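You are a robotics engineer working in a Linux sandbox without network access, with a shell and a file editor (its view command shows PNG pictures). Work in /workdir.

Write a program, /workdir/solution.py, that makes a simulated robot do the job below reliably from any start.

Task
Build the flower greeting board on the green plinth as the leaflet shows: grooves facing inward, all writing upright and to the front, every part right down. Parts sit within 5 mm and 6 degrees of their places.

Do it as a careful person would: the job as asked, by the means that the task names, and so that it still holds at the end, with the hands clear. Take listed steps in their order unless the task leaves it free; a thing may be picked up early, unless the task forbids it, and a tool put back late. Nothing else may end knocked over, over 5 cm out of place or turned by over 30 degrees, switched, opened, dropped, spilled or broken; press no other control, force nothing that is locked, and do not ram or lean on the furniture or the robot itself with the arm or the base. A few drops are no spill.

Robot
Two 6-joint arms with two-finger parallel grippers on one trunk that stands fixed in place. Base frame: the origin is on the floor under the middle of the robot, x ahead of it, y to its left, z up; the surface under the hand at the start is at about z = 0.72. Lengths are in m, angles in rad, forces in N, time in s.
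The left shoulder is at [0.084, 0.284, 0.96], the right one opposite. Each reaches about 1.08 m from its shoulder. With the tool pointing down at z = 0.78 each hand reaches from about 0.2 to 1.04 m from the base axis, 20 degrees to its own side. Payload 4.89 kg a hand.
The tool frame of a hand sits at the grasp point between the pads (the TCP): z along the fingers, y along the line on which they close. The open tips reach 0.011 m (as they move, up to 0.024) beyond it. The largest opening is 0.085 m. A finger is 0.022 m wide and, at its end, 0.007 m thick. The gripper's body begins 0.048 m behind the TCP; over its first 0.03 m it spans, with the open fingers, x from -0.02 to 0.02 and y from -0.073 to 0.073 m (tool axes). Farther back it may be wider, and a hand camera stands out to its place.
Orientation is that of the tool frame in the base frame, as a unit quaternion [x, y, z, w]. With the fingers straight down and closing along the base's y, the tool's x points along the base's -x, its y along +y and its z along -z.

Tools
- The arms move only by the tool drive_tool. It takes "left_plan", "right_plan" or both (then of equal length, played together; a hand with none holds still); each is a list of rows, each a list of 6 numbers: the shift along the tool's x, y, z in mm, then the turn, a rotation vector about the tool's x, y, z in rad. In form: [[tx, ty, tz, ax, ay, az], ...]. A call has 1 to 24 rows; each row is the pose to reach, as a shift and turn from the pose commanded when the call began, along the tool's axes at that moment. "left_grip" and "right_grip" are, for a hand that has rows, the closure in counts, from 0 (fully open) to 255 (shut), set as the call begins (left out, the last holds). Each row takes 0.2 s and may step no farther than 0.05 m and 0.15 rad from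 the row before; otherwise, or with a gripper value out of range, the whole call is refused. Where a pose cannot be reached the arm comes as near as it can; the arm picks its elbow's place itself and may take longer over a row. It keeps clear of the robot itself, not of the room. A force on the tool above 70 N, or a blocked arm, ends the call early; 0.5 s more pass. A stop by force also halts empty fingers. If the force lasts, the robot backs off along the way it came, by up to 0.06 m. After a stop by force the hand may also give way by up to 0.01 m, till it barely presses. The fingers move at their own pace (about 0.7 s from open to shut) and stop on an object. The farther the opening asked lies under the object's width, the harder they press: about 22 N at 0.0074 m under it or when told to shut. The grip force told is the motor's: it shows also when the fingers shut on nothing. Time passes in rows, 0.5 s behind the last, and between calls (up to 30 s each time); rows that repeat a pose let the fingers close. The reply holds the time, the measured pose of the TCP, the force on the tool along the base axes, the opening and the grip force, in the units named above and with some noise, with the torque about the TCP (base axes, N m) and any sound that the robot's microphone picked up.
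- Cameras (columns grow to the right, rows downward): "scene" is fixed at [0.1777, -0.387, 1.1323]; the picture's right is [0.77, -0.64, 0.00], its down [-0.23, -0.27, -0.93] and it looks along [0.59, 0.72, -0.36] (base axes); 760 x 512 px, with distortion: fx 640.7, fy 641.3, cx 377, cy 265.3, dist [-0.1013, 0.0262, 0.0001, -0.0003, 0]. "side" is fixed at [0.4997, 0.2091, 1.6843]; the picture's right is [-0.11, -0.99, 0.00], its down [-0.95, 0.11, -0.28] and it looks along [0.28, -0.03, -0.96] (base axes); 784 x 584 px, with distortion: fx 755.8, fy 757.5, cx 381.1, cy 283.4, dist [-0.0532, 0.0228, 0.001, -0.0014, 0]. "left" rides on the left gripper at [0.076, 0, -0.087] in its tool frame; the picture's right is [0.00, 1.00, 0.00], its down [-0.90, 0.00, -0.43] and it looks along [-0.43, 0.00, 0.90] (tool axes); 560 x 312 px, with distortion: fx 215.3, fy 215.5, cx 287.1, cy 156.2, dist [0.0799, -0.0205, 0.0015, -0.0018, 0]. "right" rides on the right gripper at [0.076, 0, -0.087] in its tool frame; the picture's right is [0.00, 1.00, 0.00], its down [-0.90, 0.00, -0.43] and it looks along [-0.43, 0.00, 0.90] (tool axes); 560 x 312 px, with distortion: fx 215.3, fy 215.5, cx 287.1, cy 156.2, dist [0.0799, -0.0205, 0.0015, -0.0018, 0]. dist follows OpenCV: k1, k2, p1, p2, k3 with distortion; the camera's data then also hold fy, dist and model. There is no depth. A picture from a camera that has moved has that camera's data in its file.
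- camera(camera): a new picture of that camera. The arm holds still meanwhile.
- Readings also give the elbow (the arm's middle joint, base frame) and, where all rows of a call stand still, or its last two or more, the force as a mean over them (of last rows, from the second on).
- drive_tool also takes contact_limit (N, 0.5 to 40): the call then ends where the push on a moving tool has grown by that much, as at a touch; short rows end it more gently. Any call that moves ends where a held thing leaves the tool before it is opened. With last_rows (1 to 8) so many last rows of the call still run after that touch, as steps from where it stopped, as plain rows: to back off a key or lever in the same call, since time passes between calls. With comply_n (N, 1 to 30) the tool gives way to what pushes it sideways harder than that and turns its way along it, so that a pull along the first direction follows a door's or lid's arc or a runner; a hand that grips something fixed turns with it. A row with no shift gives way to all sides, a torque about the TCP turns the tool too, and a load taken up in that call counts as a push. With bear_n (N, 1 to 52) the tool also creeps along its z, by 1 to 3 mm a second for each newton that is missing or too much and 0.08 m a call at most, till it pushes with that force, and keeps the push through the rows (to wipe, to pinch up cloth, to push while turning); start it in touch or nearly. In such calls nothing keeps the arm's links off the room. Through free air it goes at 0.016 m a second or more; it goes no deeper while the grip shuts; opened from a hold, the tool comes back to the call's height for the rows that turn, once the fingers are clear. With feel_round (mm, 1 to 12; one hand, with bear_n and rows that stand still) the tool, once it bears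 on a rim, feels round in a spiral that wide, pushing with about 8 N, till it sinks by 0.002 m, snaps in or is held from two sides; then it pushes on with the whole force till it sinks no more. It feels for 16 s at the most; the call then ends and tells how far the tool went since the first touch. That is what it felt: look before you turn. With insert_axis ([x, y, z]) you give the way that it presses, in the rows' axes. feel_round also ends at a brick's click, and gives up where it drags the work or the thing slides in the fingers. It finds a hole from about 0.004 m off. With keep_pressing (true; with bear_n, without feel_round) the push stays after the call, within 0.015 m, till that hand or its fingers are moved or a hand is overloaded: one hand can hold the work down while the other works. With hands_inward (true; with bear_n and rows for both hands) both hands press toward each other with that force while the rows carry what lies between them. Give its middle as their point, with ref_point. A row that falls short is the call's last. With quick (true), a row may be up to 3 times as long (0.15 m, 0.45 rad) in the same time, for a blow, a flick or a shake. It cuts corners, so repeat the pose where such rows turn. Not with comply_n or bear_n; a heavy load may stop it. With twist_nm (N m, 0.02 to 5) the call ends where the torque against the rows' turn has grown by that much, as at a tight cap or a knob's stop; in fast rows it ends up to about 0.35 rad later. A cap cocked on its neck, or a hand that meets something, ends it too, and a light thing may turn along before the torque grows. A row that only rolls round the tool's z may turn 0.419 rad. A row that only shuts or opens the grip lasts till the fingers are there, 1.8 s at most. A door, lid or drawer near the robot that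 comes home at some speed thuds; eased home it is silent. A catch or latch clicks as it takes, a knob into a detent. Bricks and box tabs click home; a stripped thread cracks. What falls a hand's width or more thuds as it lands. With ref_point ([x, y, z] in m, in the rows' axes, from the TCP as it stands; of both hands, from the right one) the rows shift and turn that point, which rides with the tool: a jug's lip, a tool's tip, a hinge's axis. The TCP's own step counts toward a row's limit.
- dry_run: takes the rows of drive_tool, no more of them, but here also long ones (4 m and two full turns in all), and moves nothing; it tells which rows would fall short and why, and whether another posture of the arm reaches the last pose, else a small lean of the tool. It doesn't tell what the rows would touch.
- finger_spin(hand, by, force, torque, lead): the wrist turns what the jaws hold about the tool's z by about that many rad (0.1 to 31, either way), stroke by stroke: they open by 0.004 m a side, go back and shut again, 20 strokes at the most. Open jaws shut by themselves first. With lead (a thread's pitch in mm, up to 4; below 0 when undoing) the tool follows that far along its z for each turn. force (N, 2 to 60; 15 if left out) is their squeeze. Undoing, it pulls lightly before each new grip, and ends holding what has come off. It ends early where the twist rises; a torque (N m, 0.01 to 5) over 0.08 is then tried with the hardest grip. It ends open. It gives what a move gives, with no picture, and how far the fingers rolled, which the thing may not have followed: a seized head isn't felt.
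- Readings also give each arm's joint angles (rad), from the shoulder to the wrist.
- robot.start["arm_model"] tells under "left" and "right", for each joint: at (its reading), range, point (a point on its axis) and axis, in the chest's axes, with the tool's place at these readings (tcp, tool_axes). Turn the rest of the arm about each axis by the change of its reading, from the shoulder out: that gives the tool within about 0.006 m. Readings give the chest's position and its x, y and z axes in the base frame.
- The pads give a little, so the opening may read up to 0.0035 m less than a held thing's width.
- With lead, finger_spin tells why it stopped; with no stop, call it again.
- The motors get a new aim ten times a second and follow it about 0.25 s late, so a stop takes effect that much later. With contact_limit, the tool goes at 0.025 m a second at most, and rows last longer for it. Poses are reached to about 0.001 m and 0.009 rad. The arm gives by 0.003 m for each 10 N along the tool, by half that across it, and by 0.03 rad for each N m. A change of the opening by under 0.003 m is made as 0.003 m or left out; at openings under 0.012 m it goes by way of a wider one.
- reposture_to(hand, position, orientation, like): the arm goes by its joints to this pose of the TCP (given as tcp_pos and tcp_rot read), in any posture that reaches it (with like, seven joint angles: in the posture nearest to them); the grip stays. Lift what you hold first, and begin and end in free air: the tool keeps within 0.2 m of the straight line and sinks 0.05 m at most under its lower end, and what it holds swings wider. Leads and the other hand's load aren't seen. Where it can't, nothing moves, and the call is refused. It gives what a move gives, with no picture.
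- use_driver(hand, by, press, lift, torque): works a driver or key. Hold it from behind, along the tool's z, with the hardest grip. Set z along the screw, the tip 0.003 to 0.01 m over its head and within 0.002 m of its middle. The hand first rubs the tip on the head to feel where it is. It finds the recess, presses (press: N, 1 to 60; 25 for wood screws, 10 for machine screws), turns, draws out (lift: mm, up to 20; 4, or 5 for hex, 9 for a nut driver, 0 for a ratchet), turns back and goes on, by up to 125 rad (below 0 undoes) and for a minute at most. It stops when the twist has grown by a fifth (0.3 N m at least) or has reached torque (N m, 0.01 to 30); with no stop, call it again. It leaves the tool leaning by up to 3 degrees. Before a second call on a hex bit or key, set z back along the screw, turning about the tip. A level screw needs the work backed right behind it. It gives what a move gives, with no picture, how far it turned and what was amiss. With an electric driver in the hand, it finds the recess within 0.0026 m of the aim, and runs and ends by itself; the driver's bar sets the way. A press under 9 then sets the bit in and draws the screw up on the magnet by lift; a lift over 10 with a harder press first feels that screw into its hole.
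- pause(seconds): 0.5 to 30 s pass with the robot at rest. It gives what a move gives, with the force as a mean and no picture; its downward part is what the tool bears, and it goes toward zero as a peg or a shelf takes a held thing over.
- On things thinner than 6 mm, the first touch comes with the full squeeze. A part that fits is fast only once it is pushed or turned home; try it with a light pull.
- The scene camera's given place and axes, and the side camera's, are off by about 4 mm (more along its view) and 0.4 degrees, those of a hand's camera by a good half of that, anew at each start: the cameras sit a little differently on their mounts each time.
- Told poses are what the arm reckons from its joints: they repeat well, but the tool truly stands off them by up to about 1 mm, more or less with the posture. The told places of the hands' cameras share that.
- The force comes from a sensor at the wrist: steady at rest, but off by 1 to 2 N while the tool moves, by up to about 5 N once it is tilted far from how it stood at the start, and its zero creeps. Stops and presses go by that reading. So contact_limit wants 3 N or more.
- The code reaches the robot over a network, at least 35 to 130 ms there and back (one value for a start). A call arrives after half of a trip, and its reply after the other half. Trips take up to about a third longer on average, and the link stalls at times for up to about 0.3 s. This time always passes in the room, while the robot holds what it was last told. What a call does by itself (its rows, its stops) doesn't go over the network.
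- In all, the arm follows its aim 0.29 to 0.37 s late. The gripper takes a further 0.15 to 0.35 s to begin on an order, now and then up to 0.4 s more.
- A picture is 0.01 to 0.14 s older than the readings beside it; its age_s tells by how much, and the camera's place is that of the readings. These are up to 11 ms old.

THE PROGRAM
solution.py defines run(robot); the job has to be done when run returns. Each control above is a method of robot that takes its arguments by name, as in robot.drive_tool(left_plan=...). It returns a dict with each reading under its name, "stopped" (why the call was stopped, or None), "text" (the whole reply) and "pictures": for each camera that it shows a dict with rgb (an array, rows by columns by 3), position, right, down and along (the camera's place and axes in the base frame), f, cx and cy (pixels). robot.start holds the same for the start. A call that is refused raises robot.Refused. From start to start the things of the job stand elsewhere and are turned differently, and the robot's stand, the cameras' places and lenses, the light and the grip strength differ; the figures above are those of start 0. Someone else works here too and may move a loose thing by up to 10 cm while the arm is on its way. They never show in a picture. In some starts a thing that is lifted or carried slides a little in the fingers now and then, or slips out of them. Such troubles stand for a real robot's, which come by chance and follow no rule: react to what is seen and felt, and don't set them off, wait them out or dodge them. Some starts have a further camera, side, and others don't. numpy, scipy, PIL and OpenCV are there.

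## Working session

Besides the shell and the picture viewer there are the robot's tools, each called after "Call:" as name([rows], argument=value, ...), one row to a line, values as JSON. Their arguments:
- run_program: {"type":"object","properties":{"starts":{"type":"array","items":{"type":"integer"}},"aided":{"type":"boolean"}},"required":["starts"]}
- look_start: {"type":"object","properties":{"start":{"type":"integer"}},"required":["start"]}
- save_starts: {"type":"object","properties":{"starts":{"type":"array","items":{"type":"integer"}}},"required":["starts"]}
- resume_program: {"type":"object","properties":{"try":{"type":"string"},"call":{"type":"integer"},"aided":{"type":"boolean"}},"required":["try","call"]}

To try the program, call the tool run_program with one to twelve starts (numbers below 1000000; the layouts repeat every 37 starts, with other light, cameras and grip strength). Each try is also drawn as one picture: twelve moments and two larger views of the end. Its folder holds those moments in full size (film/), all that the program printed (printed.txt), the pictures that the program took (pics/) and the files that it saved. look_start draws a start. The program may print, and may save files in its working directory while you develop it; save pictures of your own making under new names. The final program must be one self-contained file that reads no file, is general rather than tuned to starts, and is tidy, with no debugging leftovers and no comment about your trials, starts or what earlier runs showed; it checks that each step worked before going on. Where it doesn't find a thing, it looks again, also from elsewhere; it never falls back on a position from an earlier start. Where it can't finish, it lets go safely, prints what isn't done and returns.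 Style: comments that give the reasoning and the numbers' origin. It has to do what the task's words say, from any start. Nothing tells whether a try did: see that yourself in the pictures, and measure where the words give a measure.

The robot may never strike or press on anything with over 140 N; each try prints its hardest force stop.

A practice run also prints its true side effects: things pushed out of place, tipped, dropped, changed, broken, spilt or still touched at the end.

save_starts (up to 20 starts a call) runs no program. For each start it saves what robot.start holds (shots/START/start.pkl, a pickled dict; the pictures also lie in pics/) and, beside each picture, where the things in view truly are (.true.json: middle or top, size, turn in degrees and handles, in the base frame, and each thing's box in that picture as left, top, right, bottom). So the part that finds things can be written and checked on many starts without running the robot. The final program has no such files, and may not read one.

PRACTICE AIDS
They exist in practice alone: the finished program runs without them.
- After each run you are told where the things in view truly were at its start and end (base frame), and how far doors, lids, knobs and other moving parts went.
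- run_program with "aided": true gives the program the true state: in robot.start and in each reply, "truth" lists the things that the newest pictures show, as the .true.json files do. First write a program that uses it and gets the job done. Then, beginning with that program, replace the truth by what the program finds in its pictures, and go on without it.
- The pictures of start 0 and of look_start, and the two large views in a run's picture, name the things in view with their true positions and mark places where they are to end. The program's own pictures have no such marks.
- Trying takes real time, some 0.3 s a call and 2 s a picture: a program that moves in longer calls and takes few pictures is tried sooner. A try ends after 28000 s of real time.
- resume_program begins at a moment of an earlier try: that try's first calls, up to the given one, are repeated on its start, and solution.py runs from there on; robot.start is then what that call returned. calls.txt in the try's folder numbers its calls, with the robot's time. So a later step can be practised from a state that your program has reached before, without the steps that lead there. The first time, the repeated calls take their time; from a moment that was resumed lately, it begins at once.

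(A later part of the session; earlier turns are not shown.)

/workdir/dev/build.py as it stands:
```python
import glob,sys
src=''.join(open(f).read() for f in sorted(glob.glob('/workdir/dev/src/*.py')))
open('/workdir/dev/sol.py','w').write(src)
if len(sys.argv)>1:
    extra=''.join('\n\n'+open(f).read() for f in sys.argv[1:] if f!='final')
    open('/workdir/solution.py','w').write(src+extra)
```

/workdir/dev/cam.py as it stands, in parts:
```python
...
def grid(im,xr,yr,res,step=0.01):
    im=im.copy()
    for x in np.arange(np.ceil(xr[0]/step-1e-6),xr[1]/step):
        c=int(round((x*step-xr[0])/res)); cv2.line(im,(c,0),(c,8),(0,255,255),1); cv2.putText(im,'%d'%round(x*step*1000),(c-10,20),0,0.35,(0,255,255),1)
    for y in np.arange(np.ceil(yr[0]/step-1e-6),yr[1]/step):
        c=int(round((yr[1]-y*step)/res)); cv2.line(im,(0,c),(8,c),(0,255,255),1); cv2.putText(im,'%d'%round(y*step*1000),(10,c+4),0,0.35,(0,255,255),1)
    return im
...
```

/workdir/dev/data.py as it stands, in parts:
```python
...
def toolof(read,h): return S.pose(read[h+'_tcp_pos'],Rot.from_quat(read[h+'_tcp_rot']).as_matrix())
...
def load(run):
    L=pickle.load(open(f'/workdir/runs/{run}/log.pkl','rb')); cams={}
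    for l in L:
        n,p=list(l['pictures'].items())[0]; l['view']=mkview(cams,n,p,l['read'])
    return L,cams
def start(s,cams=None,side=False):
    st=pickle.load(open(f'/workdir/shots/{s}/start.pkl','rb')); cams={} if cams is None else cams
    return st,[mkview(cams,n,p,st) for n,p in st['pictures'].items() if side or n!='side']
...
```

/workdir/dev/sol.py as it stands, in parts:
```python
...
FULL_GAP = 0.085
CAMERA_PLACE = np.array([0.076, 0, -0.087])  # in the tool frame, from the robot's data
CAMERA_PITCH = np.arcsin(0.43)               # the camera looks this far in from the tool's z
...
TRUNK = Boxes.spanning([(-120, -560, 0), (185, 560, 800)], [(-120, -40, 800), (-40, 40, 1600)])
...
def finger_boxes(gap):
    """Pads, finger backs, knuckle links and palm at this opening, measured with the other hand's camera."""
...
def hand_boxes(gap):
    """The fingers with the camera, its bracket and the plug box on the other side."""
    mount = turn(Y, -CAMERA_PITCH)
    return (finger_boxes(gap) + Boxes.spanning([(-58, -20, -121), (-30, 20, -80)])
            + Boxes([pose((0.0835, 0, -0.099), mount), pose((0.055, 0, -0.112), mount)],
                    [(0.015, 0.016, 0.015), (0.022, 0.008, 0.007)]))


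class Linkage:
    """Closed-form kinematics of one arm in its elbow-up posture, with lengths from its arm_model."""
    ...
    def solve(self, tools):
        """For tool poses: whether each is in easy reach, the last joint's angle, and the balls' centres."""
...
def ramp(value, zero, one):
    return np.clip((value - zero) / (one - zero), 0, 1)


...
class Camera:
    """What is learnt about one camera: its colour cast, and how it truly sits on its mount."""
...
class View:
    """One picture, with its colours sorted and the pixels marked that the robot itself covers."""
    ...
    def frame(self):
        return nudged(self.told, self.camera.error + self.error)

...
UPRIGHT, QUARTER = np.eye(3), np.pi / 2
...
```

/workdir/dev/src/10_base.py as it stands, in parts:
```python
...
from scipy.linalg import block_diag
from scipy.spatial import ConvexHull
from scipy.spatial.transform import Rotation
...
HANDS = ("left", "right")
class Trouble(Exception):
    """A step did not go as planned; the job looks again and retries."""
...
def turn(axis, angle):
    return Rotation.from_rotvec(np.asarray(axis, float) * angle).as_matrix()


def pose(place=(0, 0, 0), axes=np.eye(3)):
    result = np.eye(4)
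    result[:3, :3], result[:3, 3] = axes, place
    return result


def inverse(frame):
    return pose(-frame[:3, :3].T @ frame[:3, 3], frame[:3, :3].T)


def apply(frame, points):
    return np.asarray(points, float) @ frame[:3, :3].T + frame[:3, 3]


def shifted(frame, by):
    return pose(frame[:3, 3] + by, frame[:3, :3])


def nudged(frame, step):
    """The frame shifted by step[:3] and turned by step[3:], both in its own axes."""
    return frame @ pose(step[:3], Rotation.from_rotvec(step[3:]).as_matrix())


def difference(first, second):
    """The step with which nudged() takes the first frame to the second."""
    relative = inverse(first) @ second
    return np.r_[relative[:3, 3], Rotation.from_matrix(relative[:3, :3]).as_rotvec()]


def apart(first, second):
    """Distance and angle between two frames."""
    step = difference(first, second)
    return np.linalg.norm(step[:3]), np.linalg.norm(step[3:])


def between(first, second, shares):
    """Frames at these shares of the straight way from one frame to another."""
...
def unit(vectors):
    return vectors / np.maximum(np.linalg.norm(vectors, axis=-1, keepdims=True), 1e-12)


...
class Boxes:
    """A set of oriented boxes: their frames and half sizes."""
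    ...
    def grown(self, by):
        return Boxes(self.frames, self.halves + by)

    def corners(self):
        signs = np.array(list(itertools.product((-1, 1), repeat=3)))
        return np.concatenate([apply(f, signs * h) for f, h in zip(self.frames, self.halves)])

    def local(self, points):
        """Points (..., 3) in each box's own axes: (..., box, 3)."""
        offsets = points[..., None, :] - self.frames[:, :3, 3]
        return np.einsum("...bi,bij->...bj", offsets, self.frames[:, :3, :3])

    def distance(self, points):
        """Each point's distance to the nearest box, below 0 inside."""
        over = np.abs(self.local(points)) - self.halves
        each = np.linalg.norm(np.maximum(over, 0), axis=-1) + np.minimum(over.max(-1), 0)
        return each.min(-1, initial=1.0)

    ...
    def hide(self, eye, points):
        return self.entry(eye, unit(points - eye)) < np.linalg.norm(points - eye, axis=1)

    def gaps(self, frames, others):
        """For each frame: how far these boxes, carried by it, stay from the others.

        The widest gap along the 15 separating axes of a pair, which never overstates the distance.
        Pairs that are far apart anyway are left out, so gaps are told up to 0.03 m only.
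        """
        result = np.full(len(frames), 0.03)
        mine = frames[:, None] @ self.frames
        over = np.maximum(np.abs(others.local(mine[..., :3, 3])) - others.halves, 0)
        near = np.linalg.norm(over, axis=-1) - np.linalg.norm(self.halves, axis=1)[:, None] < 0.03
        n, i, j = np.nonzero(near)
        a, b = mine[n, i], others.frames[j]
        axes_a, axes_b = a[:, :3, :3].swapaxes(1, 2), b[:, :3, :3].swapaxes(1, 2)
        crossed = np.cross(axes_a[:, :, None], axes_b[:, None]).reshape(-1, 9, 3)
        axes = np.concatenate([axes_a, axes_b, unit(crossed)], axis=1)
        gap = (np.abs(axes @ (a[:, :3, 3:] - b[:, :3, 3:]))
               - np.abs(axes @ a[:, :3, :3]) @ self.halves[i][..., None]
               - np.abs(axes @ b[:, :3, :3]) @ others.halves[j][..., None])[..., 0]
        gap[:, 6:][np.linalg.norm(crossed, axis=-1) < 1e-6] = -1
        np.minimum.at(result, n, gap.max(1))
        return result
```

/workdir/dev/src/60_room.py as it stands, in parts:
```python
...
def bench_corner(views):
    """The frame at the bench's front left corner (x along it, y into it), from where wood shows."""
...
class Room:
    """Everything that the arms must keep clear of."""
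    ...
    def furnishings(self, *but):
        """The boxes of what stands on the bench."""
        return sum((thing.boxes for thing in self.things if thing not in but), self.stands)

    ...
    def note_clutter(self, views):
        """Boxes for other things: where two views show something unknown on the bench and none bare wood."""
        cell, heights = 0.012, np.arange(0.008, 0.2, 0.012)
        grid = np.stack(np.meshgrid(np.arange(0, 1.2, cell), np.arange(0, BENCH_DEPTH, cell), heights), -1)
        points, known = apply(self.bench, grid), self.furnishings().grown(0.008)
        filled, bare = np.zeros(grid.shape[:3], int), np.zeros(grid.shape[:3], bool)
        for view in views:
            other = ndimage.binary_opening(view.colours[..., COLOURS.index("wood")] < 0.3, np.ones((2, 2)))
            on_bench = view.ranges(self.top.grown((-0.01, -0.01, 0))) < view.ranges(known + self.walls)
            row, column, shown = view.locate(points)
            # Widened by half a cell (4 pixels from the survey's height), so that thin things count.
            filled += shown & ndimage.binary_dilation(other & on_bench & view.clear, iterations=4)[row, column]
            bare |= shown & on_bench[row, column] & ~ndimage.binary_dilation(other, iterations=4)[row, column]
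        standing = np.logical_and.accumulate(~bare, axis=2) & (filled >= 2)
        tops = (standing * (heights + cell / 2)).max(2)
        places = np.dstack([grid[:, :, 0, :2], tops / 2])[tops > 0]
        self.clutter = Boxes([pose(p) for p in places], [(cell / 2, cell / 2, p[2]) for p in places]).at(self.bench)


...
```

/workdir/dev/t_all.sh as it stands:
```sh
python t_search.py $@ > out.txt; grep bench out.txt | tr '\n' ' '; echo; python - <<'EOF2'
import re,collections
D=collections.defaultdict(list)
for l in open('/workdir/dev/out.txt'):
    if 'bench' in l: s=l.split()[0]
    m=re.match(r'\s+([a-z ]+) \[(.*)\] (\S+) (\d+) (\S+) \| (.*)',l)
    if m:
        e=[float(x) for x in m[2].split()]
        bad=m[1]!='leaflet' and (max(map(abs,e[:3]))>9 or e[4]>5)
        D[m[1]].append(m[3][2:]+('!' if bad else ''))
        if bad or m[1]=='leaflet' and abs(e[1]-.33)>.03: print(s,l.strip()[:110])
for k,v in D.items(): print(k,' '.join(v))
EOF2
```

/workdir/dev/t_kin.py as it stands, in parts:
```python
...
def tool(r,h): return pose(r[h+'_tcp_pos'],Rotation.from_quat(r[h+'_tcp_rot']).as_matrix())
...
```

```bash
cd /workdir/dev
python - <<'EOF'
p='src/10_base.py'; s=open(p).read()
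s=s.replace('from scipy.spatial import ConvexHull','from scipy.sparse.csgraph import dijkstra\nfrom scipy.spatial import ConvexHull')
s=s.replace('''    def corners(self):
        signs = np.array(list(itertools.product((-1, 1), repeat=3)))
        return np.concatenate([apply(f, signs * h) for f, h in zip(self.frames, self.halves)])
''','''    def near(self, points, radius):
        """Those boxes that may come within the radius of the points."""
        low, high = points.reshape(-1, 3).min(0) - radius, points.reshape(-1, 3).max(0) + radius
        middles, spans = self.frames[:, :3, 3], np.einsum("bij,bj->bi", abs(self.frames[:, :3, :3]), self.halves)
        close = np.all((middles + spans > low) & (middles - spans < high), axis=1)
        return Boxes(self.frames[close], self.halves[close])
''')
s=s.replace('''        return np.einsum("...bi,bij->...bj", offsets, self.frames[:, :3, :3])''','XX')
s=s.replace('''        offsets = points[..., None, :] - self.frames[:, :3, 3]
XX''','''        axes = self.frames[:, :3, :3]
        return np.tensordot(points, axes, (-1, 1)) - np.einsum("bi,bij->bj", self.frames[:, :3, 3], axes)''')
s=s.replace('''        mine = frames[:, None] @ self.frames
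''','''        mine = frames[:, None] @ self.frames
        others = others.near(mine[..., :3, 3], np.linalg.norm(self.halves, axis=1).max() + 0.03)
''')
open(p,'w').write(s)
p='src/60_room.py'; s=open(p).read()
s=s.replace('''        tops = (standing * (heights + cell / 2)).max(2)
        places = np.dstack([grid[:, :, 0, :2], tops / 2])[tops > 0]
        self.clutter = Boxes([pose(p) for p in places], [(cell / 2, cell / 2, p[2]) for p in places]).at(self.bench)
''','''        tops = ndimage.maximum_filter((standing * (heights + cell / 2)).max(2), 2)[1::2, 1::2]  # 2 x 2 to a box
        places = np.dstack([grid[1::2, 1::2, 0, :2] - cell / 2, tops / 2])[tops > 0]
        self.clutter = Boxes([pose(p) for p in places], [(cell, cell, p[2]) for p in places]).at(self.bench)
''')
open(p,'w').write(s)
EOF
cat > src/70_arm.py <<'EOF'


# ---------------------------------------------------------------------------------------- the arms

MARGIN = 0.015  # kept from everything on free ways: the model is good to about 5 mm, and rows cut corners


def pointing_down(heading, pitch=0.0):
    """Tool axes with the camera looking toward the heading; a pitch leans the fingers that way too."""
    return turn(Z, heading) @ np.diag([-1.0, 1, -1]) @ turn(Y, -pitch)


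def line(first, second, shift=0.012, swing=0.05):
    """Poses at most so far apart on the straight way, both ends included."""
    length, angle = apart(first, second)
    return between(first, second, np.linspace(0, 1, 2 + int(max(length / shift, angle / swing))))


def lines(poses, *steps):
    return np.concatenate([line(a, b, *steps) for a, b in zip(poses, poses[1:])])


class Arm:
    """One arm: its readings, its shape, and the ways that it can take."""

    def __init__(self, name, start):
        self.name, self.linkage = name, Linkage(start["arm_model"][name], start["chest position"])
        self.held = self.hold = None  # the thing in the fingers, and its pose in the tool frame
        self.read(start)

    def read(self, reply):
        self.tool = pose(reply[self.name + "_tcp_pos"], Rotation.from_quat(reply[self.name + "_tcp_rot"]).as_matrix())
        self.gap = float(np.clip(reply[self.name + "_finger_gap"], 0, FULL_GAP))
        if self.held:
            self.held.frame = self.tool @ self.hold

    @property
    def shape(self):
        """The hand and what it holds, in the tool frame."""
        return hand_boxes(self.gap) + (self.held.shape.boxes.at(self.hold) if self.held else Boxes())

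    def links(self, tool):
        """A box round each link, from the shoulder out."""
        balls, boxes = iter(self.linkage.solve(tool[None])[2][0]), Boxes()
        for _, _, count, radius in Linkage.LINKS:
            first, *_, last = itertools.islice(balls, count)
            along = unit(last - first)
            across = unit(np.cross(along, (0.01, 0.02, 1)))
            boxes += Boxes([pose((first + last) / 2, np.c_[across, np.cross(along, across), along])],
                           [(radius, radius, np.linalg.norm(last - first) / 2 + 0.7 * radius)])
        return boxes

    def sweep(self, tools):
        """The room that the whole arm takes at these poses."""
        shape = self.shape
        return sum((self.links(tool) + shape.at(tool) for tool in tools), Boxes())

    def clearance(self, tools, shape, obstacles):
        """For each pose: whether it is in reach, and how far the arm stays off the obstacles and itself."""
        good, _, balls = self.linkage.solve(tools)
        gaps = shape.gaps(tools, obstacles)
        for part in (slice(2, 17), slice(17, None)):  # the long links, then the wrist; the shoulder stays put
            nearby = obstacles.near(balls[:, part], 0.1)
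            gaps = np.minimum(gaps, (nearby.distance(balls[:, part]) - Linkage.RADII[part]).min(1))
        own = (balls[:, :17] - tools[:, None, :3, 3]) @ tools[:, :3, :3]
        return good, np.minimum(gaps, (shape.distance(own) - Linkage.RADII[:17]).min(1) - 0.01)

    def free(self, tools, shape, obstacles, margin=MARGIN):
        result = self.linkage.solve(tools)[0]
        if result.any():
            result[result] = self.clearance(tools[result], shape, obstacles)[1] > margin
        return result

    def stations(self, start, goal, count):
        """Poses that a way may lead through: above and behind both ends, and at random round about."""
        random = np.random.default_rng(count)
        poses = [shifted(end, Z * up - back * end[:3, 2]) for end in (start, goal)
                 for up, back in ((0.03, 0), (0.06, 0), (0.1, 0), (0.15, 0), (0.22, 0), (0, 0.06), (0.05, 0.12))]
        for middle in between(start, goal, random.random(count)):
            if random.random() < 0.6:
                middle[:3, :3] = pointing_down(random.uniform(-np.pi, np.pi), random.normal(0, 0.25))
            inward = random.uniform(0, 0.4) * (self.linkage.base - middle[:3, 3]) * (1, 1, 0)
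            poses.append(shifted(middle, inward * random.integers(2) + random.normal(0, 0.06, 3) + 0.08 * Z))
        return np.array(poses)

    def route(self, start, goal, shape, obstacles, toll=None):
        """The cheapest free chain of straight moves, or None. Moves are checked only once they are wanted."""
        ends = np.array([start, goal])
        reachable, own_gaps = self.clearance(ends, shape, obstacles)

        def passable(first, second):
            poses = line(first, second)
            good, gaps = self.clearance(poses, shape, obstacles)
            # Close to an end that is itself tight, it is enough not to come closer.
            off = np.linalg.norm(poses[:, None, :3, 3] - ends[:, :3, 3], axis=-1)
            needed = np.where(off < 0.12, np.minimum(own_gaps - 0.001, MARGIN), MARGIN).min(1)
            return np.all((good | (off[:, 0] < 0.06) & ~reachable[0]) & (gaps > needed))

        for count in (60, 300) if reachable[1] else ():
            nodes = self.stations(start, goal, count)
            nodes = np.r_[ends, nodes[self.free(nodes, shape, obstacles)]]
            quaternions = Rotation.from_matrix(nodes[:, :3, :3]).as_quat()
            angles = 2 * np.arccos(np.minimum(abs(quaternions @ quaternions.T), 1))
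            lengths = np.linalg.norm(nodes[:, None, :3, 3] - nodes[:, :3, 3], axis=-1)
            rates = toll(nodes) if toll else np.ones(len(nodes))
            rolls = self.linkage.solve(nodes)[1]
            costs = (lengths + 0.12 * angles) * (rates[:, None] + rates) / 2 + 0.03
            costs[(angles > 2.6) | (abs(rolls[:, None] - rolls) > 3.6)] = np.inf  # past the last joint's stop
            passed = set()
            for _ in range(count * 2):
                before = dijkstra(costs, indices=1, return_predecessors=True)[1]
                if before[0] < 0:
                    break
                chain = [0]
                while chain[-1] != 1:
                    chain.append(before[chain[-1]])
                for move in set(zip(chain, chain[1:])) - passed:
                    if not passable(*nodes[list(move)]):
                        costs[move] = costs[move[::-1]] = np.inf
                        break
                    passed.add(move)
                else:
                    return list(nodes[chain])
        return None


class Rig:
    """Both arms and the cameras, moved with the room in mind."""

    def __init__(self, robot):
        self.robot, self.arms = robot, [Arm(name, robot.start) for name in HANDS]
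        self.cameras = {name: Camera(name) for name in robot.start["pictures"]}
        self.first_views = [self.view(name, picture) for name, picture in robot.start["pictures"].items()]
        self.room = Room(bench_corner(self.first_views))

    def other(self, arm):
        return self.arms[arm is self.arms[0]]

    def view(self, name, picture):
        cover = Boxes()
        for arm in self.arms:
            links = arm.links(arm.tool)
            if arm.name == name:  # its camera lies within the boxes of the wrist and of the camera itself
                cover += finger_boxes(arm.gap).at(arm.tool) + Boxes(links.frames[:3], links.halves[:3])
            else:
                cover += hand_boxes(arm.gap).at(arm.tool) + links
        return View(self.cameras[name], picture, cover.grown(0.002) + TRUNK)

    def look(self, name):
        return self.view(name, self.robot.camera(camera=name)["pictures"][name])

    def call(self, arm, rows, **options):
        """One call of drive_tool; returns why it was stopped, if it was."""
        try:
            reply = self.robot.drive_tool(**{arm.name + "_plan": [[float(v) for v in row] for row in rows]}, **options)
        except self.robot.Refused as refusal:
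            raise Trouble(f"the {arm.name} arm refused a move: {refusal}")
        for each in self.arms:
            each.read(reply)
        if arm.held and "left the tool" in (reply["stopped"] or ""):
            raise Trouble(f"the {arm.held.shape.name} slipped out of the fingers")
        return reply["stopped"]

    def grip(self, arm, gap):
        """Sets the opening (85 mm at 0 counts, shut at 255) and waits for the fingers."""
        self.call(arm, np.zeros((5, 6)), **{arm.name + "_grip": round(255 * (1 - min(gap / FULL_GAP, 1)))})

    def drive(self, arm, poses, shift=0.04, touch=None):
        """Moves through the poses in straight lines. With `touch` (N) it goes slowly and may end at a
        touch, which is then told by returning True."""
        steps, origin = [], arm.tool
        for first, second in zip([origin, *poses], poses):
            steps += [*line(first, second, shift, 0.13)[1:], second]  # the repeat keeps a corner sharp
        steps.append(steps[-1])  # pictures are up to 0.14 s old, so the hand must have come to rest
        for at in range(0, len(steps), 22):
            rows = [difference(origin, step) * (1000, 1000, 1000, 1, 1, 1) for step in steps[at:at + 22]]
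            stopped = self.call(arm, rows, **({"contact_limit": touch} if touch else {}))
            if stopped and touch and "as much as was asked" in stopped:
                return True
            origin = steps[at:at + 22][-1]
            if stopped or apart(arm.tool, origin)[0] > (0.004 + 0.0003 * (touch or 0)):
                raise Trouble(f"the {arm.name} arm did not get through: {stopped or 'it fell short'}")
        return False

    def carrying_toll(self, arm):
        """What a metre costs at each pose: a held part should travel low, and over the bench."""
        def toll(tools):
            middles = apply(inverse(self.room.bench), (tools @ arm.hold)[:, :3] @ np.r_[arm.held.shape.middle, 1])
            return 1 + 8 * middles[:, 2] + 6 * ramp(middles[:, :2].min(1), 0.06, 0)
        return toll if arm.held else None

    def go(self, arm, goal, afterwards=(), other_stays=False, avoid=Boxes()):
        """Takes a free way to the goal, the other arm clearing that and the poses to come afterwards.
        Returns whether there was such a way."""
        other, obstacles = self.other(arm), self.room.obstacles(arm.held) + avoid
        for heed_other in (True,) if other_stays else (False, True):
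            around = other.sweep([other.tool]) if heed_other else Boxes()
            way = arm.route(arm.tool, goal, arm.shape, obstacles + around, self.carrying_toll(arm))
            if way and (other_stays or self.make_way(other, arm.sweep(lines([*way, *afterwards], 0.05, 0.25)))):
                self.drive(arm, way[1:])
                return True
        return False

    def make_way(self, arm, needed):
        """Gets the arm out of the needed room, to the nearest of its resting poses that is."""
        if arm.free(arm.tool[None], arm.shape, needed)[0]:
            return True
        rests = np.array([pose(arm.linkage.base + turn(Z, heading) @ (radius, 0, height), pointing_down(heading))
                          for heading in np.arange(-1.8, 1.9, 0.2) for radius in (0.3, 0.42, 0.54)
                          for height in (0.08, 0.18)])
        rests = rests[arm.free(rests, arm.shape, self.room.obstacles(arm.held) + needed, 0.028)]
        nearest = sorted(rests, key=lambda rest: np.dot(apart(arm.tool, rest), (1, 0.1)))
        return any(self.go(arm, rest, other_stays=True) for rest in nearest[:4])

    def look_at(self, points, distance, arms, earlier=(), ignoring=(), other_stays=False, avoid=Boxes()):
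        """A picture of the points from about that distance, and from another side than the earlier views;
        None if no arm gets to such a place."""
        target, choices = points.mean(0), []
        sights = unit(np.array([view.frame[:3, 3] - target for view in earlier]).reshape(-1, 3))
        tools, eyes, costs = [], [], []
        for heading, height, farther in itertools.product(np.arange(16) * np.pi / 8, (0.45, 0.7, 0.95, 1.2, 1.45),
                                                          (1, 1.3, 1.7)):
            # Aimed 0.2 rad above the picture's middle, where the fingers hide nothing.
            axes = pointing_down(heading, QUARTER - height - CAMERA_PITCH + 0.2)
            sight = turn(Z, heading) @ (-np.cos(height), 0, np.sin(height))
            eyes.append(target + farther * distance * sight)
            tools.append(pose(eyes[-1] - axes @ CAMERA_PLACE, axes))
            sameness = ramp(sights @ sight, 0.3, 1).max(initial=0)
            costs.append(2 * np.log(farther) + 0.6 * abs(height - 0.9) + 1.5 * sameness)
        tools = np.array(tools)
        for arm in arms:
            other = self.other(arm).sweep([self.other(arm).tool])
            obstacles = self.room.obstacles() + avoid + (other if other_stays else Boxes())
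            blockers = self.room.furnishings(*ignoring) + (other if other_stays else Boxes())
            for i in np.flatnonzero(arm.free(tools, arm.shape, obstacles, 0.02)):
                hidden = blockers.near(np.r_[points, [eyes[i]]], 0).hide(eyes[i], points).mean()
                choices.append((costs[i] + 3 * hidden + np.dot(apart(arm.tool, tools[i]), (0.6, 0.12)), i, arm))
        for _, i, arm in sorted(choices, key=lambda choice: choice[0])[:5]:
            if self.go(arm, tools[i], other_stays=other_stays, avoid=avoid):
                return self.look(arm.name)
        return None
EOF
cat > x_survey.py <<'EOF'
import pickle,time
LOG=[]
class Spy:
    def __init__(s,r): s.r=r; s.start=r.start; s.Refused=r.Refused; s.last=r.start; s.n=0
    def drive_tool(s,**k): s.last=s.r.drive_tool(**k); return s.last
    def camera(s,**k):
        r=dict(s.r.camera(**k)); r['tag']=getattr(s,'tag',''); r['read']={k:v for k,v in s.last.items() if k not in('truth','pictures','arm_model')}; LOG.append(r); return r
def run(robot):
    LOG.clear(); robot=Spy(robot); t0=time.process_time()
    robot.start=dict(robot.start); robot.start['pictures']={k:v for k,v in robot.start['pictures'].items() if k!='side'}
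    rig=Rig(robot); views=[]; robot.tag='bench'
    try:
        for along in (0.16,0.36,0.56,0.76):
            pts=apply(rig.room.bench,[(along+i,0.17+j,0.02) for i in(-.1,.1) for j in (-.12,.12)]); own=[]
            for k in range(3):
                v=rig.look_at(pts,0.4,rig.arms,own)
                if v: own.append(v)
            views+=own; print(along,[v.camera.name[0] for v in own],end=' ')
    except Trouble as t: print(t)
    print(round(time.process_time()-t0)); pickle.dump(LOG,open('log.pkl','wb'))
EOF
python build.py x_survey.py && cat > fake.py <<'EOF'
from data import *
class Fake:
    """kinematic stand-in: follows rows, returns start pictures"""
    class Refused(Exception): pass
    def __init__(s,n):
        s.start=pickle.load(open(f'/workdir/shots/{n}/start.pkl','rb')); s.r={k:v for k,v in s.start.items() if k!='pictures'}; s.r['stopped']=None; s.rows=0
    def drive_tool(s,**k):
        for h in S.HANDS:
            if h+'_plan' in k:
                rows=np.array(k[h+'_plan'])*[.001,.001,.001,1,1,1]; assert len(rows)<=24; T=toolof(s.r,h); prev=T; s.rows+=len(rows)
                for r in rows:
                    n=S.nudged(T,r); d,a=S.apart(prev,n); assert d<=.05 and a<=.15,(d,a); prev=n
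                s.r[h+'_tcp_pos']=list(prev[:3,3]); s.r[h+'_tcp_rot']=list(Rot.from_matrix(prev[:3,:3]).as_quat())
                if h+'_grip' in k: s.r[h+'_finger_gap']=.085*(1-k[h+'_grip']/255)
        return dict(s.r)
    def camera(s,camera):
        p=dict(s.start['pictures'][camera])
        if camera in S.HANDS:
            T=toolof(s.r,camera); M=S.inverse(toolof(s.start,camera))
            p['position']=S.apply(T@M,p['position'])
            for k in('right','down','along'): p[k]=(T@M)[:3,:3]@p[k]
        return {'pictures':{camera:p}}
EOF
python - <<'EOF'
from fake import *
sys.path.insert(0,'/workdir'); import solution,os
os.chdir('/tmp')
for n in (0,6,9,23,32,35):
    f=Fake(n); print(n,end=' '); solution.run(f); print('rows',f.rows)
EOF
```

```text
0 0.16 ['l', 'l', 'l'] 0.36 ['r', 'r', 'r'] 0.56 ['r', 'r', 'l'] 0.76 ['r', 'r', 'l'] 2
rows 164
6 0.16 ['l', 'l', 'l'] 0.36 ['l', 'r', 'l'] 0.56 ['l', 'l', 'r'] 0.76 ['r', 'l', 'r'] 1
rows 178
9 0.16 ['l', 'r', 'l'] 0.36 ['r', 'l', 'l'] 0.56 ['r', 'l', 'l'] 0.76 ['r', 'l', 'r'] 1
rows 133
23 0.16 ['r', 'l', 'r'] 0.36 ['r', 'l', 'r'] 0.56 ['r', 'l', 'r'] 0.76 ['r', 'r', 'l'] 1
rows 205
32 0.16 ['l', 'r', 'r'] 0.36 ['r', 'l', 'r'] 0.56 ['r', 'l', 'r'] 0.76 ['r', 'l', 'r'] 2
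rows 240
35 0.16 ['r', 'l', 'r'] 0.36 ['r', 'l', 'r'] 0.56 ['r', 'l', 'r'] 0.76 ['r', 'r', 'l'] 1
rows 210
```

Call:
run_program(starts=[6,9,23,32,35,22,16], aided=true)

```text
start 6: the program ran to its end; ended at 53 s after 29 calls; force stops 0; side effects: none; picture: runs/008_start6/film.png
truly, at the start (base frame, m): green plinth middle [0.454, 0.648, 0.734], turned -36.0 degrees; red lettered panel middle [0.221, 0.653, 0.759], turned -45.0 degrees; blue lettered panel middle [0.267, 0.698, 0.759], turned -45.0 degrees; gold grooved post middle [0.601, 0.438, 0.812], turned -135.0 degrees; yellow posy middle [0.528, 0.285, 0.748], turned 79.0 degrees; gold grooved post middle [0.658, 0.382, 0.812], turned -135.0 degrees; yellow posy middle [0.561, 0.509, 0.748], turned 43.0 degrees; pink flower crown middle [0.389, 0.48, 0.751], turned -48.0 degrees; white name card middle [0.548, 0.329, 0.745], turned -45.0 degrees; flower board leaflet middle [0.544, 0.833, 0.853], turned -48.0 degrees; sleeve with two leaves middle [0.757, 0.226, 0.747], turned -45.0 degrees; narrow pink petal cup middle [0.698, 0.285, 0.749], turned -45.0 degrees; pale green calyx middle [0.818, 0.165, 0.738], turned -45.0 degrees; white battery with a red end middle [0.824, 0.053, 0.733], turned -45.0 degrees; stem with a brass nut middle [0.756, 0.343, 0.772], turned -45.0 degrees; wide red petal cup middle [0.818, 0.281, 0.747], turned -45.0 degrees
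truly, at the end (base frame, m): green plinth middle [0.454, 0.648, 0.734], turned -36.0 degrees; red lettered panel middle [0.221, 0.653, 0.759], turned -45.0 degrees; blue lettered panel middle [0.267, 0.698, 0.759], turned -45.0 degrees; gold grooved post middle [0.601, 0.438, 0.812], turned -135.0 degrees; yellow posy middle [0.528, 0.285, 0.748], turned 79.0 degrees; gold grooved post middle [0.658, 0.382, 0.812], turned -135.0 degrees; yellow posy middle [0.561, 0.509, 0.748], turned 43.0 degrees; pink flower crown middle [0.389, 0.48, 0.751], turned -48.0 degrees; white name card middle [0.548, 0.329, 0.745], turned -45.0 degrees; narrow pink petal cup middle [0.698, 0.285, 0.749], turned -45.0 degrees; stem with a brass nut middle [0.756, 0.343, 0.772], turned -45.0 degrees; sleeve with two leaves middle [0.757, 0.226, 0.747], turned -45.0 degrees; wide red petal cup middle [0.818, 0.281, 0.747], turned -45.0 degrees; cream light bud middle [0.875, 0.224, 0.752], turned -45.0 degrees; pale green calyx middle [0.818, 0.165, 0.738], turned -45.0 degrees; white battery with a red end middle [0.824, 0.053, 0.733], turned -45.0 degrees
0.16 ['l', 'l', 'l'] 0.36 ['l', 'r', 'l'] 0.56 ['l', 'r', 'r'] 0.76 ['l', 'r', 'r'] 2

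start 9: the program ran to its end; ended at 37 s after 25 calls; force stops 0; side effects: none; picture: runs/008_start9/film.png
truly, at the start (base frame, m): green plinth middle [0.842, -0.274, 0.734], turned -144.0 degrees; red lettered panel middle [0.9, 0.027, 0.759], turned -135.0 degrees; blue lettered panel middle [0.945, -0.019, 0.759], turned -135.0 degrees; gold grooved post middle [0.686, -0.353, 0.812], turned 135.0 degrees; yellow posy middle [0.565, -0.254, 0.748], turned 171.0 degrees; gold grooved post middle [0.629, -0.41, 0.812], turned 135.0 degrees; yellow posy middle [0.737, -0.202, 0.748], turned 85.0 degrees; pink flower crown middle [0.694, -0.147, 0.751], turned -135.0 degrees; white name card middle [0.576, -0.3, 0.745], turned -135.0 degrees; narrow pink petal cup middle [0.533, -0.45, 0.749], turned -135.0 degrees; stem with a brass nut middle [0.591, -0.508, 0.772], turned -135.0 degrees; sleeve with two leaves middle [0.474, -0.509, 0.747], turned -135.0 degrees; wide red petal cup middle [0.528, -0.57, 0.747], turned -135.0 degrees; pale green calyx middle [0.412, -0.571, 0.738], turned -135.0 degrees; cream light bud middle [0.472, -0.627, 0.752], turned -135.0 degrees; white battery with a red end middle [0.301, -0.576, 0.733], turned -135.0 degrees
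truly, at the end (base frame, m): green plinth middle [0.842, -0.274, 0.734], turned -144.0 degrees; red lettered panel middle [0.9, 0.027, 0.759], turned -135.0 degrees; blue lettered panel middle [0.945, -0.019, 0.759], turned -135.0 degrees; gold grooved post middle [0.686, -0.353, 0.812], turned 135.0 degrees; yellow posy middle [0.565, -0.254, 0.748], turned 171.0 degrees; gold grooved post middle [0.629, -0.41, 0.812], turned 135.0 degrees; yellow posy middle [0.737, -0.202, 0.748], turned 85.0 degrees; pink flower crown middle [0.694, -0.147, 0.751], turned -135.0 degrees; white name card middle [0.576, -0.3, 0.745], turned -135.0 degrees; narrow pink petal cup middle [0.533, -0.45, 0.749], turned -135.0 degrees; stem with a brass nut middle [0.591, -0.508, 0.772], turned -135.0 degrees; sleeve with two leaves middle [0.474, -0.509, 0.747], turned -135.0 degrees; wide red petal cup middle [0.528, -0.57, 0.747], turned -135.0 degrees; cream light bud middle [0.472, -0.627, 0.752], turned -135.0 degrees; pale green calyx middle [0.412, -0.571, 0.738], turned -135.0 degrees; white battery with a red end middle [0.301, -0.576, 0.733], turned -135.0 degrees
0.16 ['l', 'r', 'l'] 0.36 ['r', 'l', 'l'] 0.56 ['r', 'l', 'l'] 0.76 ['r', 'l', 'r'] 2

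start 23: the program ran to its end; ended at 60 s after 28 calls; force stops 0; side effects: none; picture: runs/008_start23/film.png
truly, at the start (base frame, m): green plinth middle [0.656, -0.453, 0.734], turned 59.0 degrees; red lettered panel middle [0.653, -0.221, 0.759], turned -135.0 degrees; blue lettered panel middle [0.698, -0.266, 0.759], turned -135.0 degrees; gold grooved post middle [0.439, -0.601, 0.812], turned 135.0 degrees; yellow posy middle [0.415, -0.537, 0.748], turned 114.0 degrees; gold grooved post middle [0.382, -0.657, 0.812], turned 135.0 degrees; yellow posy middle [0.522, -0.593, 0.748], turned 177.0 degrees; pink flower crown middle [0.444, -0.413, 0.751], turned -133.0 degrees; white name card middle [0.329, -0.548, 0.745], turned -135.0 degrees; narrow pink petal cup middle [0.285, -0.698, 0.749], turned -135.0 degrees; stem with a brass nut middle [0.343, -0.756, 0.772], turned -135.0 degrees; sleeve with two leaves middle [0.227, -0.757, 0.747], turned -135.0 degrees; wide red petal cup middle [0.281, -0.818, 0.747], turned -135.0 degrees
truly, at the end (base frame, m): green plinth middle [0.656, -0.453, 0.734], turned 59.0 degrees; red lettered panel middle [0.653, -0.221, 0.759], turned -135.0 degrees; blue lettered panel middle [0.698, -0.266, 0.759], turned -135.0 degrees; gold grooved post middle [0.439, -0.601, 0.812], turned 135.0 degrees; yellow posy middle [0.415, -0.537, 0.748], turned 114.0 degrees; gold grooved post middle [0.382, -0.657, 0.812], turned 135.0 degrees; yellow posy middle [0.522, -0.593, 0.748], turned 177.0 degrees; pink flower crown middle [0.444, -0.413, 0.751], turned -133.0 degrees; white name card middle [0.329, -0.548, 0.745], turned -135.0 degrees; cream light bud middle [0.225, -0.875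, 0.752], turned -135.0 degrees; round lamp base middle [0.114, -0.947, 0.745], turned -135.0 degrees; rose lamp leaflet middle [0.335, -1.056, 0.853], turned -135.0 degrees; pale green calyx middle [0.165, -0.818, 0.738], turned -135.0 degrees; white battery with a red end middle [0.053, -0.824, 0.733], turned -135.0 degrees; wide red petal cup middle [0.281, -0.818, 0.747], turned -135.0 degrees; white battery with a red end middle [-0.01, -0.887, 0.733], turned -135.0 degrees
0.16 ['r', 'l', 'r'] 0.36 ['r', 'l', 'r'] 0.56 ['r', 'l', 'r'] the left arm did not get through: it fell short
2

start 32: the program ran to its end; ended at 57 s after 27 calls; force stops 0; side effects: none; picture: runs/008_start32/film.png
truly, at the start (base frame, m): green plinth middle [0.648, -0.469, 0.734], turned -131.0 degrees; red lettered panel middle [0.653, -0.221, 0.759], turned -135.0 degrees; blue lettered panel middle [0.698, -0.266, 0.759], turned -135.0 degrees; gold grooved post middle [0.439, -0.601, 0.812], turned 135.0 degrees; yellow posy middle [0.467, -0.752, 0.748], turned 18.0 degrees; gold grooved post middle [0.382, -0.657, 0.812], turned 135.0 degrees; yellow posy middle [0.51, -0.452, 0.748], turned 33.0 degrees; pink flower crown middle [0.448, -0.409, 0.751], turned -145.0 degrees; white name card middle [0.329, -0.548, 0.745], turned -135.0 degrees; cream light bud middle [0.225, -0.875, 0.752], turned -135.0 degrees; rose lamp leaflet middle [0.335, -1.056, 0.853], turned -135.0 degrees; wide red petal cup middle [0.281, -0.818, 0.747], turned -135.0 degrees; pale green calyx middle [0.165, -0.818, 0.738], turned -135.0 degrees; round lamp base middle [0.114, -0.947, 0.745], turned -135.0 degrees; sleeve with two leaves middle [0.227, -0.757, 0.747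], turned -135.0 degrees; white battery with a red end middle [0.053, -0.824, 0.733], turned -135.0 degrees
truly, at the end (base frame, m): green plinth middle [0.648, -0.469, 0.734], turned -131.0 degrees; red lettered panel middle [0.653, -0.221, 0.759], turned -135.0 degrees; blue lettered panel middle [0.698, -0.266, 0.759], turned -135.0 degrees; gold grooved post middle [0.439, -0.601, 0.812], turned 135.0 degrees; yellow posy middle [0.467, -0.752, 0.748], turned 18.0 degrees; gold grooved post middle [0.382, -0.657, 0.812], turned 135.0 degrees; yellow posy middle [0.51, -0.452, 0.748], turned 33.0 degrees; pink flower crown middle [0.448, -0.409, 0.751], turned -145.0 degrees; white name card middle [0.329, -0.548, 0.745], turned -135.0 degrees; white battery with a red end middle [-0.01, -0.887, 0.733], turned -135.0 degrees; white battery with a red end middle [0.053, -0.824, 0.733], turned -135.0 degrees; clear dome middle [-0.109, -1.071, 0.813], turned -135.0 degrees; round lamp base middle [0.114, -0.947, 0.745], turned -135.0 degrees; pale green calyx middle [0.165, -0.818, 0.738], turned -135.0 degrees; cream light bud middle [0.225, -0.875, 0.752], turned -135.0 degrees; sleeve with two leaves middle [0.227, -0.757, 0.747], turned -135.0 degrees
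0.16 ['l', 'r', 'r'] 0.36 ['r', 'l', 'r'] 0.56 ['r', 'l', 'r'] the left arm did not get through: it fell short
2

start 35: the program ran to its end; ended at 30 s after 17 calls; force stops 0; side effects: none; picture: runs/008_start35/film.png
truly, at the start (base frame, m): green plinth middle [0.589, -0.532, 0.734], turned 50.0 degrees; red lettered panel middle [0.653, -0.221, 0.759], turned -135.0 degrees; blue lettered panel middle [0.698, -0.266, 0.759], turned -135.0 degrees; gold grooved post middle [0.439, -0.601, 0.812], turned 135.0 degrees; yellow posy middle [0.458, -0.51, 0.748], turned 28.0 degrees; gold grooved post middle [0.382, -0.657, 0.812], turned 135.0 degrees; yellow posy middle [0.246, -0.624, 0.748], turned -43.0 degrees; pink flower crown middle [0.47, -0.371, 0.751], turned 50.0 degrees; white name card middle [0.329, -0.548, 0.745], turned -135.0 degrees; narrow pink petal cup middle [0.285, -0.698, 0.749], turned -135.0 degrees; stem with a brass nut middle [0.343, -0.756, 0.772], turned -135.0 degrees; sleeve with two leaves middle [0.227, -0.757, 0.747], turned -135.0 degrees; wide red petal cup middle [0.281, -0.818, 0.747], turned -135.0 degrees
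truly, at the end (base frame, m): green plinth middle [0.589, -0.532, 0.734], turned 50.0 degrees; red lettered panel middle [0.653, -0.221, 0.759], turned -135.0 degrees; blue lettered panel middle [0.698, -0.266, 0.759], turned -135.0 degrees; gold grooved post middle [0.439, -0.601, 0.812], turned 135.0 degrees; yellow posy middle [0.458, -0.51, 0.748], turned 28.0 degrees; gold grooved post middle [0.382, -0.657, 0.812], turned 135.0 degrees; yellow posy middle [0.246, -0.624, 0.748], turned -43.0 degrees; pink flower crown middle [0.47, -0.371, 0.751], turned 50.0 degrees; white name card middle [0.329, -0.548, 0.745], turned -135.0 degrees; narrow pink petal cup middle [0.285, -0.698, 0.749], turned -135.0 degrees; stem with a brass nut middle [0.343, -0.756, 0.772], turned -135.0 degrees; sleeve with two leaves middle [0.227, -0.757, 0.747], turned -135.0 degrees; wide red petal cup middle [0.281, -0.818, 0.747], turned -135.0 degrees; cream light bud middle [0.225, -0.875, 0.752], turned -135.0 degrees; pale green calyx middle [0.165, -0.818, 0.738], turned -135.0 degrees
0.16 ['r', 'l', 'r'] 0.36 ['r', 'l', 'r'] the left arm did not get through: it fell short
1

start 22: the program ran to its end; ended at 57 s after 29 calls; force stops 0; side effects: none; picture: runs/008_start22/film.png
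truly, at the start (base frame, m): green plinth middle [0.847, 0.204, 0.734], turned -98.0 degrees; red lettered panel middle [0.668, 0.405, 0.759], turned -90.0 degrees; blue lettered panel middle [0.732, 0.405, 0.759], turned -90.0 degrees; gold grooved post middle [0.785, -0.015, 0.812], turned -180.0 degrees; yellow posy middle [0.712, 0.066, 0.748], turned 107.0 degrees; gold grooved post middle [0.785, -0.095, 0.812], turned -180.0 degrees; yellow posy middle [0.96, 0.017, 0.748], turned 177.0 degrees; pink flower crown middle [0.622, 0.334, 0.751], turned 92.0 degrees; white name card middle [0.67, -0.055, 0.745], turned -90.0 degrees; narrow pink petal cup middle [0.745, -0.192, 0.749], turned -90.0 degrees; sleeve with two leaves middle [0.745, -0.275, 0.747], turned -90.0 degrees; stem with a brass nut middle [0.827, -0.192, 0.772], turned -90.0 degrees; wide red petal cup middle [0.827, -0.28, 0.747], turned -90.0 degrees; pale green calyx middle [0.745, -0.362, 0.738], turned -90.0 degrees; cream light bud middle [0.827, -0.36, 0.752], turned -90.0 degrees; white battery with a red end middle [0.67, -0.445, 0.733], turned -90.0 degrees
truly, at the end (base frame, m): green plinth middle [0.847, 0.204, 0.734], turned -98.0 degrees; red lettered panel middle [0.668, 0.405, 0.759], turned -90.0 degrees; blue lettered panel middle [0.732, 0.405, 0.759], turned -90.0 degrees; gold grooved post middle [0.785, -0.015, 0.812], turned -180.0 degrees; yellow posy middle [0.712, 0.066, 0.748], turned 107.0 degrees; gold grooved post middle [0.785, -0.095, 0.812], turned -180.0 degrees; yellow posy middle [0.96, 0.017, 0.748], turned 177.0 degrees; pink flower crown middle [0.622, 0.334, 0.751], turned 92.0 degrees; white name card middle [0.67, -0.055, 0.745], turned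 -90.0 degrees; white battery with a red end middle [0.67, -0.445, 0.733], turned -90.0 degrees; white battery with a red end middle [0.67, -0.535, 0.733], turned -90.0 degrees; pale green calyx middle [0.745, -0.362, 0.738], turned -90.0 degrees; round lamp base middle [0.8, -0.49, 0.745], turned -90.0 degrees; flower board leaflet middle [1.034, 0.31, 0.853], turned -90.0 degrees; cream light bud middle [0.827, -0.36, 0.752], turned -90.0 degrees; clear dome middle [0.73, -0.735, 0.813], turned -90.0 degrees
0.16 ['l', 'l', 'l'] 0.36 ['l', 'r', 'r'] 0.56 ['r', 'r', 'l'] 0.76 ['r', 'r', 'r'] 2

start 16: the program ran to its end; ended at 61 s after 29 calls; force stops 0; side effects: none; picture: runs/008_start16/film.png
truly, at the start (base frame, m): green plinth middle [0.8, 0.153, 0.734], turned -97.0 degrees; red lettered panel middle [0.618, 0.355, 0.759], turned -90.0 degrees; blue lettered panel middle [0.682, 0.355, 0.759], turned -90.0 degrees; gold grooved post middle [0.735, -0.065, 0.812], turned -180.0 degrees; yellow posy middle [0.696, 0.109, 0.748], turned 18.0 degrees; gold grooved post middle [0.735, -0.145, 0.812], turned -180.0 degrees; yellow posy middle [0.596, -0.242, 0.748], turned 118.0 degrees; pink flower crown middle [0.591, 0.097, 0.751], turned -86.0 degrees; white name card middle [0.62, -0.105, 0.745], turned -90.0 degrees; narrow pink petal cup middle [0.695, -0.242, 0.749], turned -90.0 degrees; sleeve with two leaves middle [0.695, -0.325, 0.747], turned -90.0 degrees; stem with a brass nut middle [0.777, -0.242, 0.772], turned -90.0 degrees; wide red petal cup middle [0.777, -0.33, 0.747], turned -90.0 degrees; pale green calyx middle [0.695, -0.412, 0.738], turned -90.0 degrees; cream light bud middle [0.777, -0.41, 0.752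], turned -90.0 degrees; white battery with a red end middle [0.62, -0.495, 0.733], turned -90.0 degrees
truly, at the end (base frame, m): green plinth middle [0.8, 0.153, 0.734], turned -97.0 degrees; red lettered panel middle [0.618, 0.355, 0.759], turned -90.0 degrees; blue lettered panel middle [0.682, 0.355, 0.759], turned -90.0 degrees; gold grooved post middle [0.735, -0.065, 0.812], turned -180.0 degrees; yellow posy middle [0.696, 0.109, 0.748], turned 18.0 degrees; gold grooved post middle [0.735, -0.145, 0.812], turned -180.0 degrees; yellow posy middle [0.596, -0.242, 0.748], turned 118.0 degrees; pink flower crown middle [0.591, 0.097, 0.751], turned -86.0 degrees; white name card middle [0.62, -0.105, 0.745], turned -90.0 degrees; wide red petal cup middle [0.777, -0.33, 0.747], turned -90.0 degrees; stem with a brass nut middle [0.777, -0.242, 0.772], turned -90.0 degrees; sleeve with two leaves middle [0.695, -0.325, 0.747], turned -90.0 degrees; cream light bud middle [0.777, -0.41, 0.752], turned -90.0 degrees; narrow pink petal cup middle [0.695, -0.242, 0.749], turned -90.0 degrees; pale green calyx middle [0.695, -0.412, 0.738], turned -90.0 degrees; rose lamp leaflet middle [0.984, -0.46, 0.853], turned -90.0 degrees
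0.16 ['l', 'l', 'l'] 0.36 ['l', 'r', 'r'] 0.56 ['r', 'r', 'l'] 0.76 ['r', 'l', 'r'] 2
```

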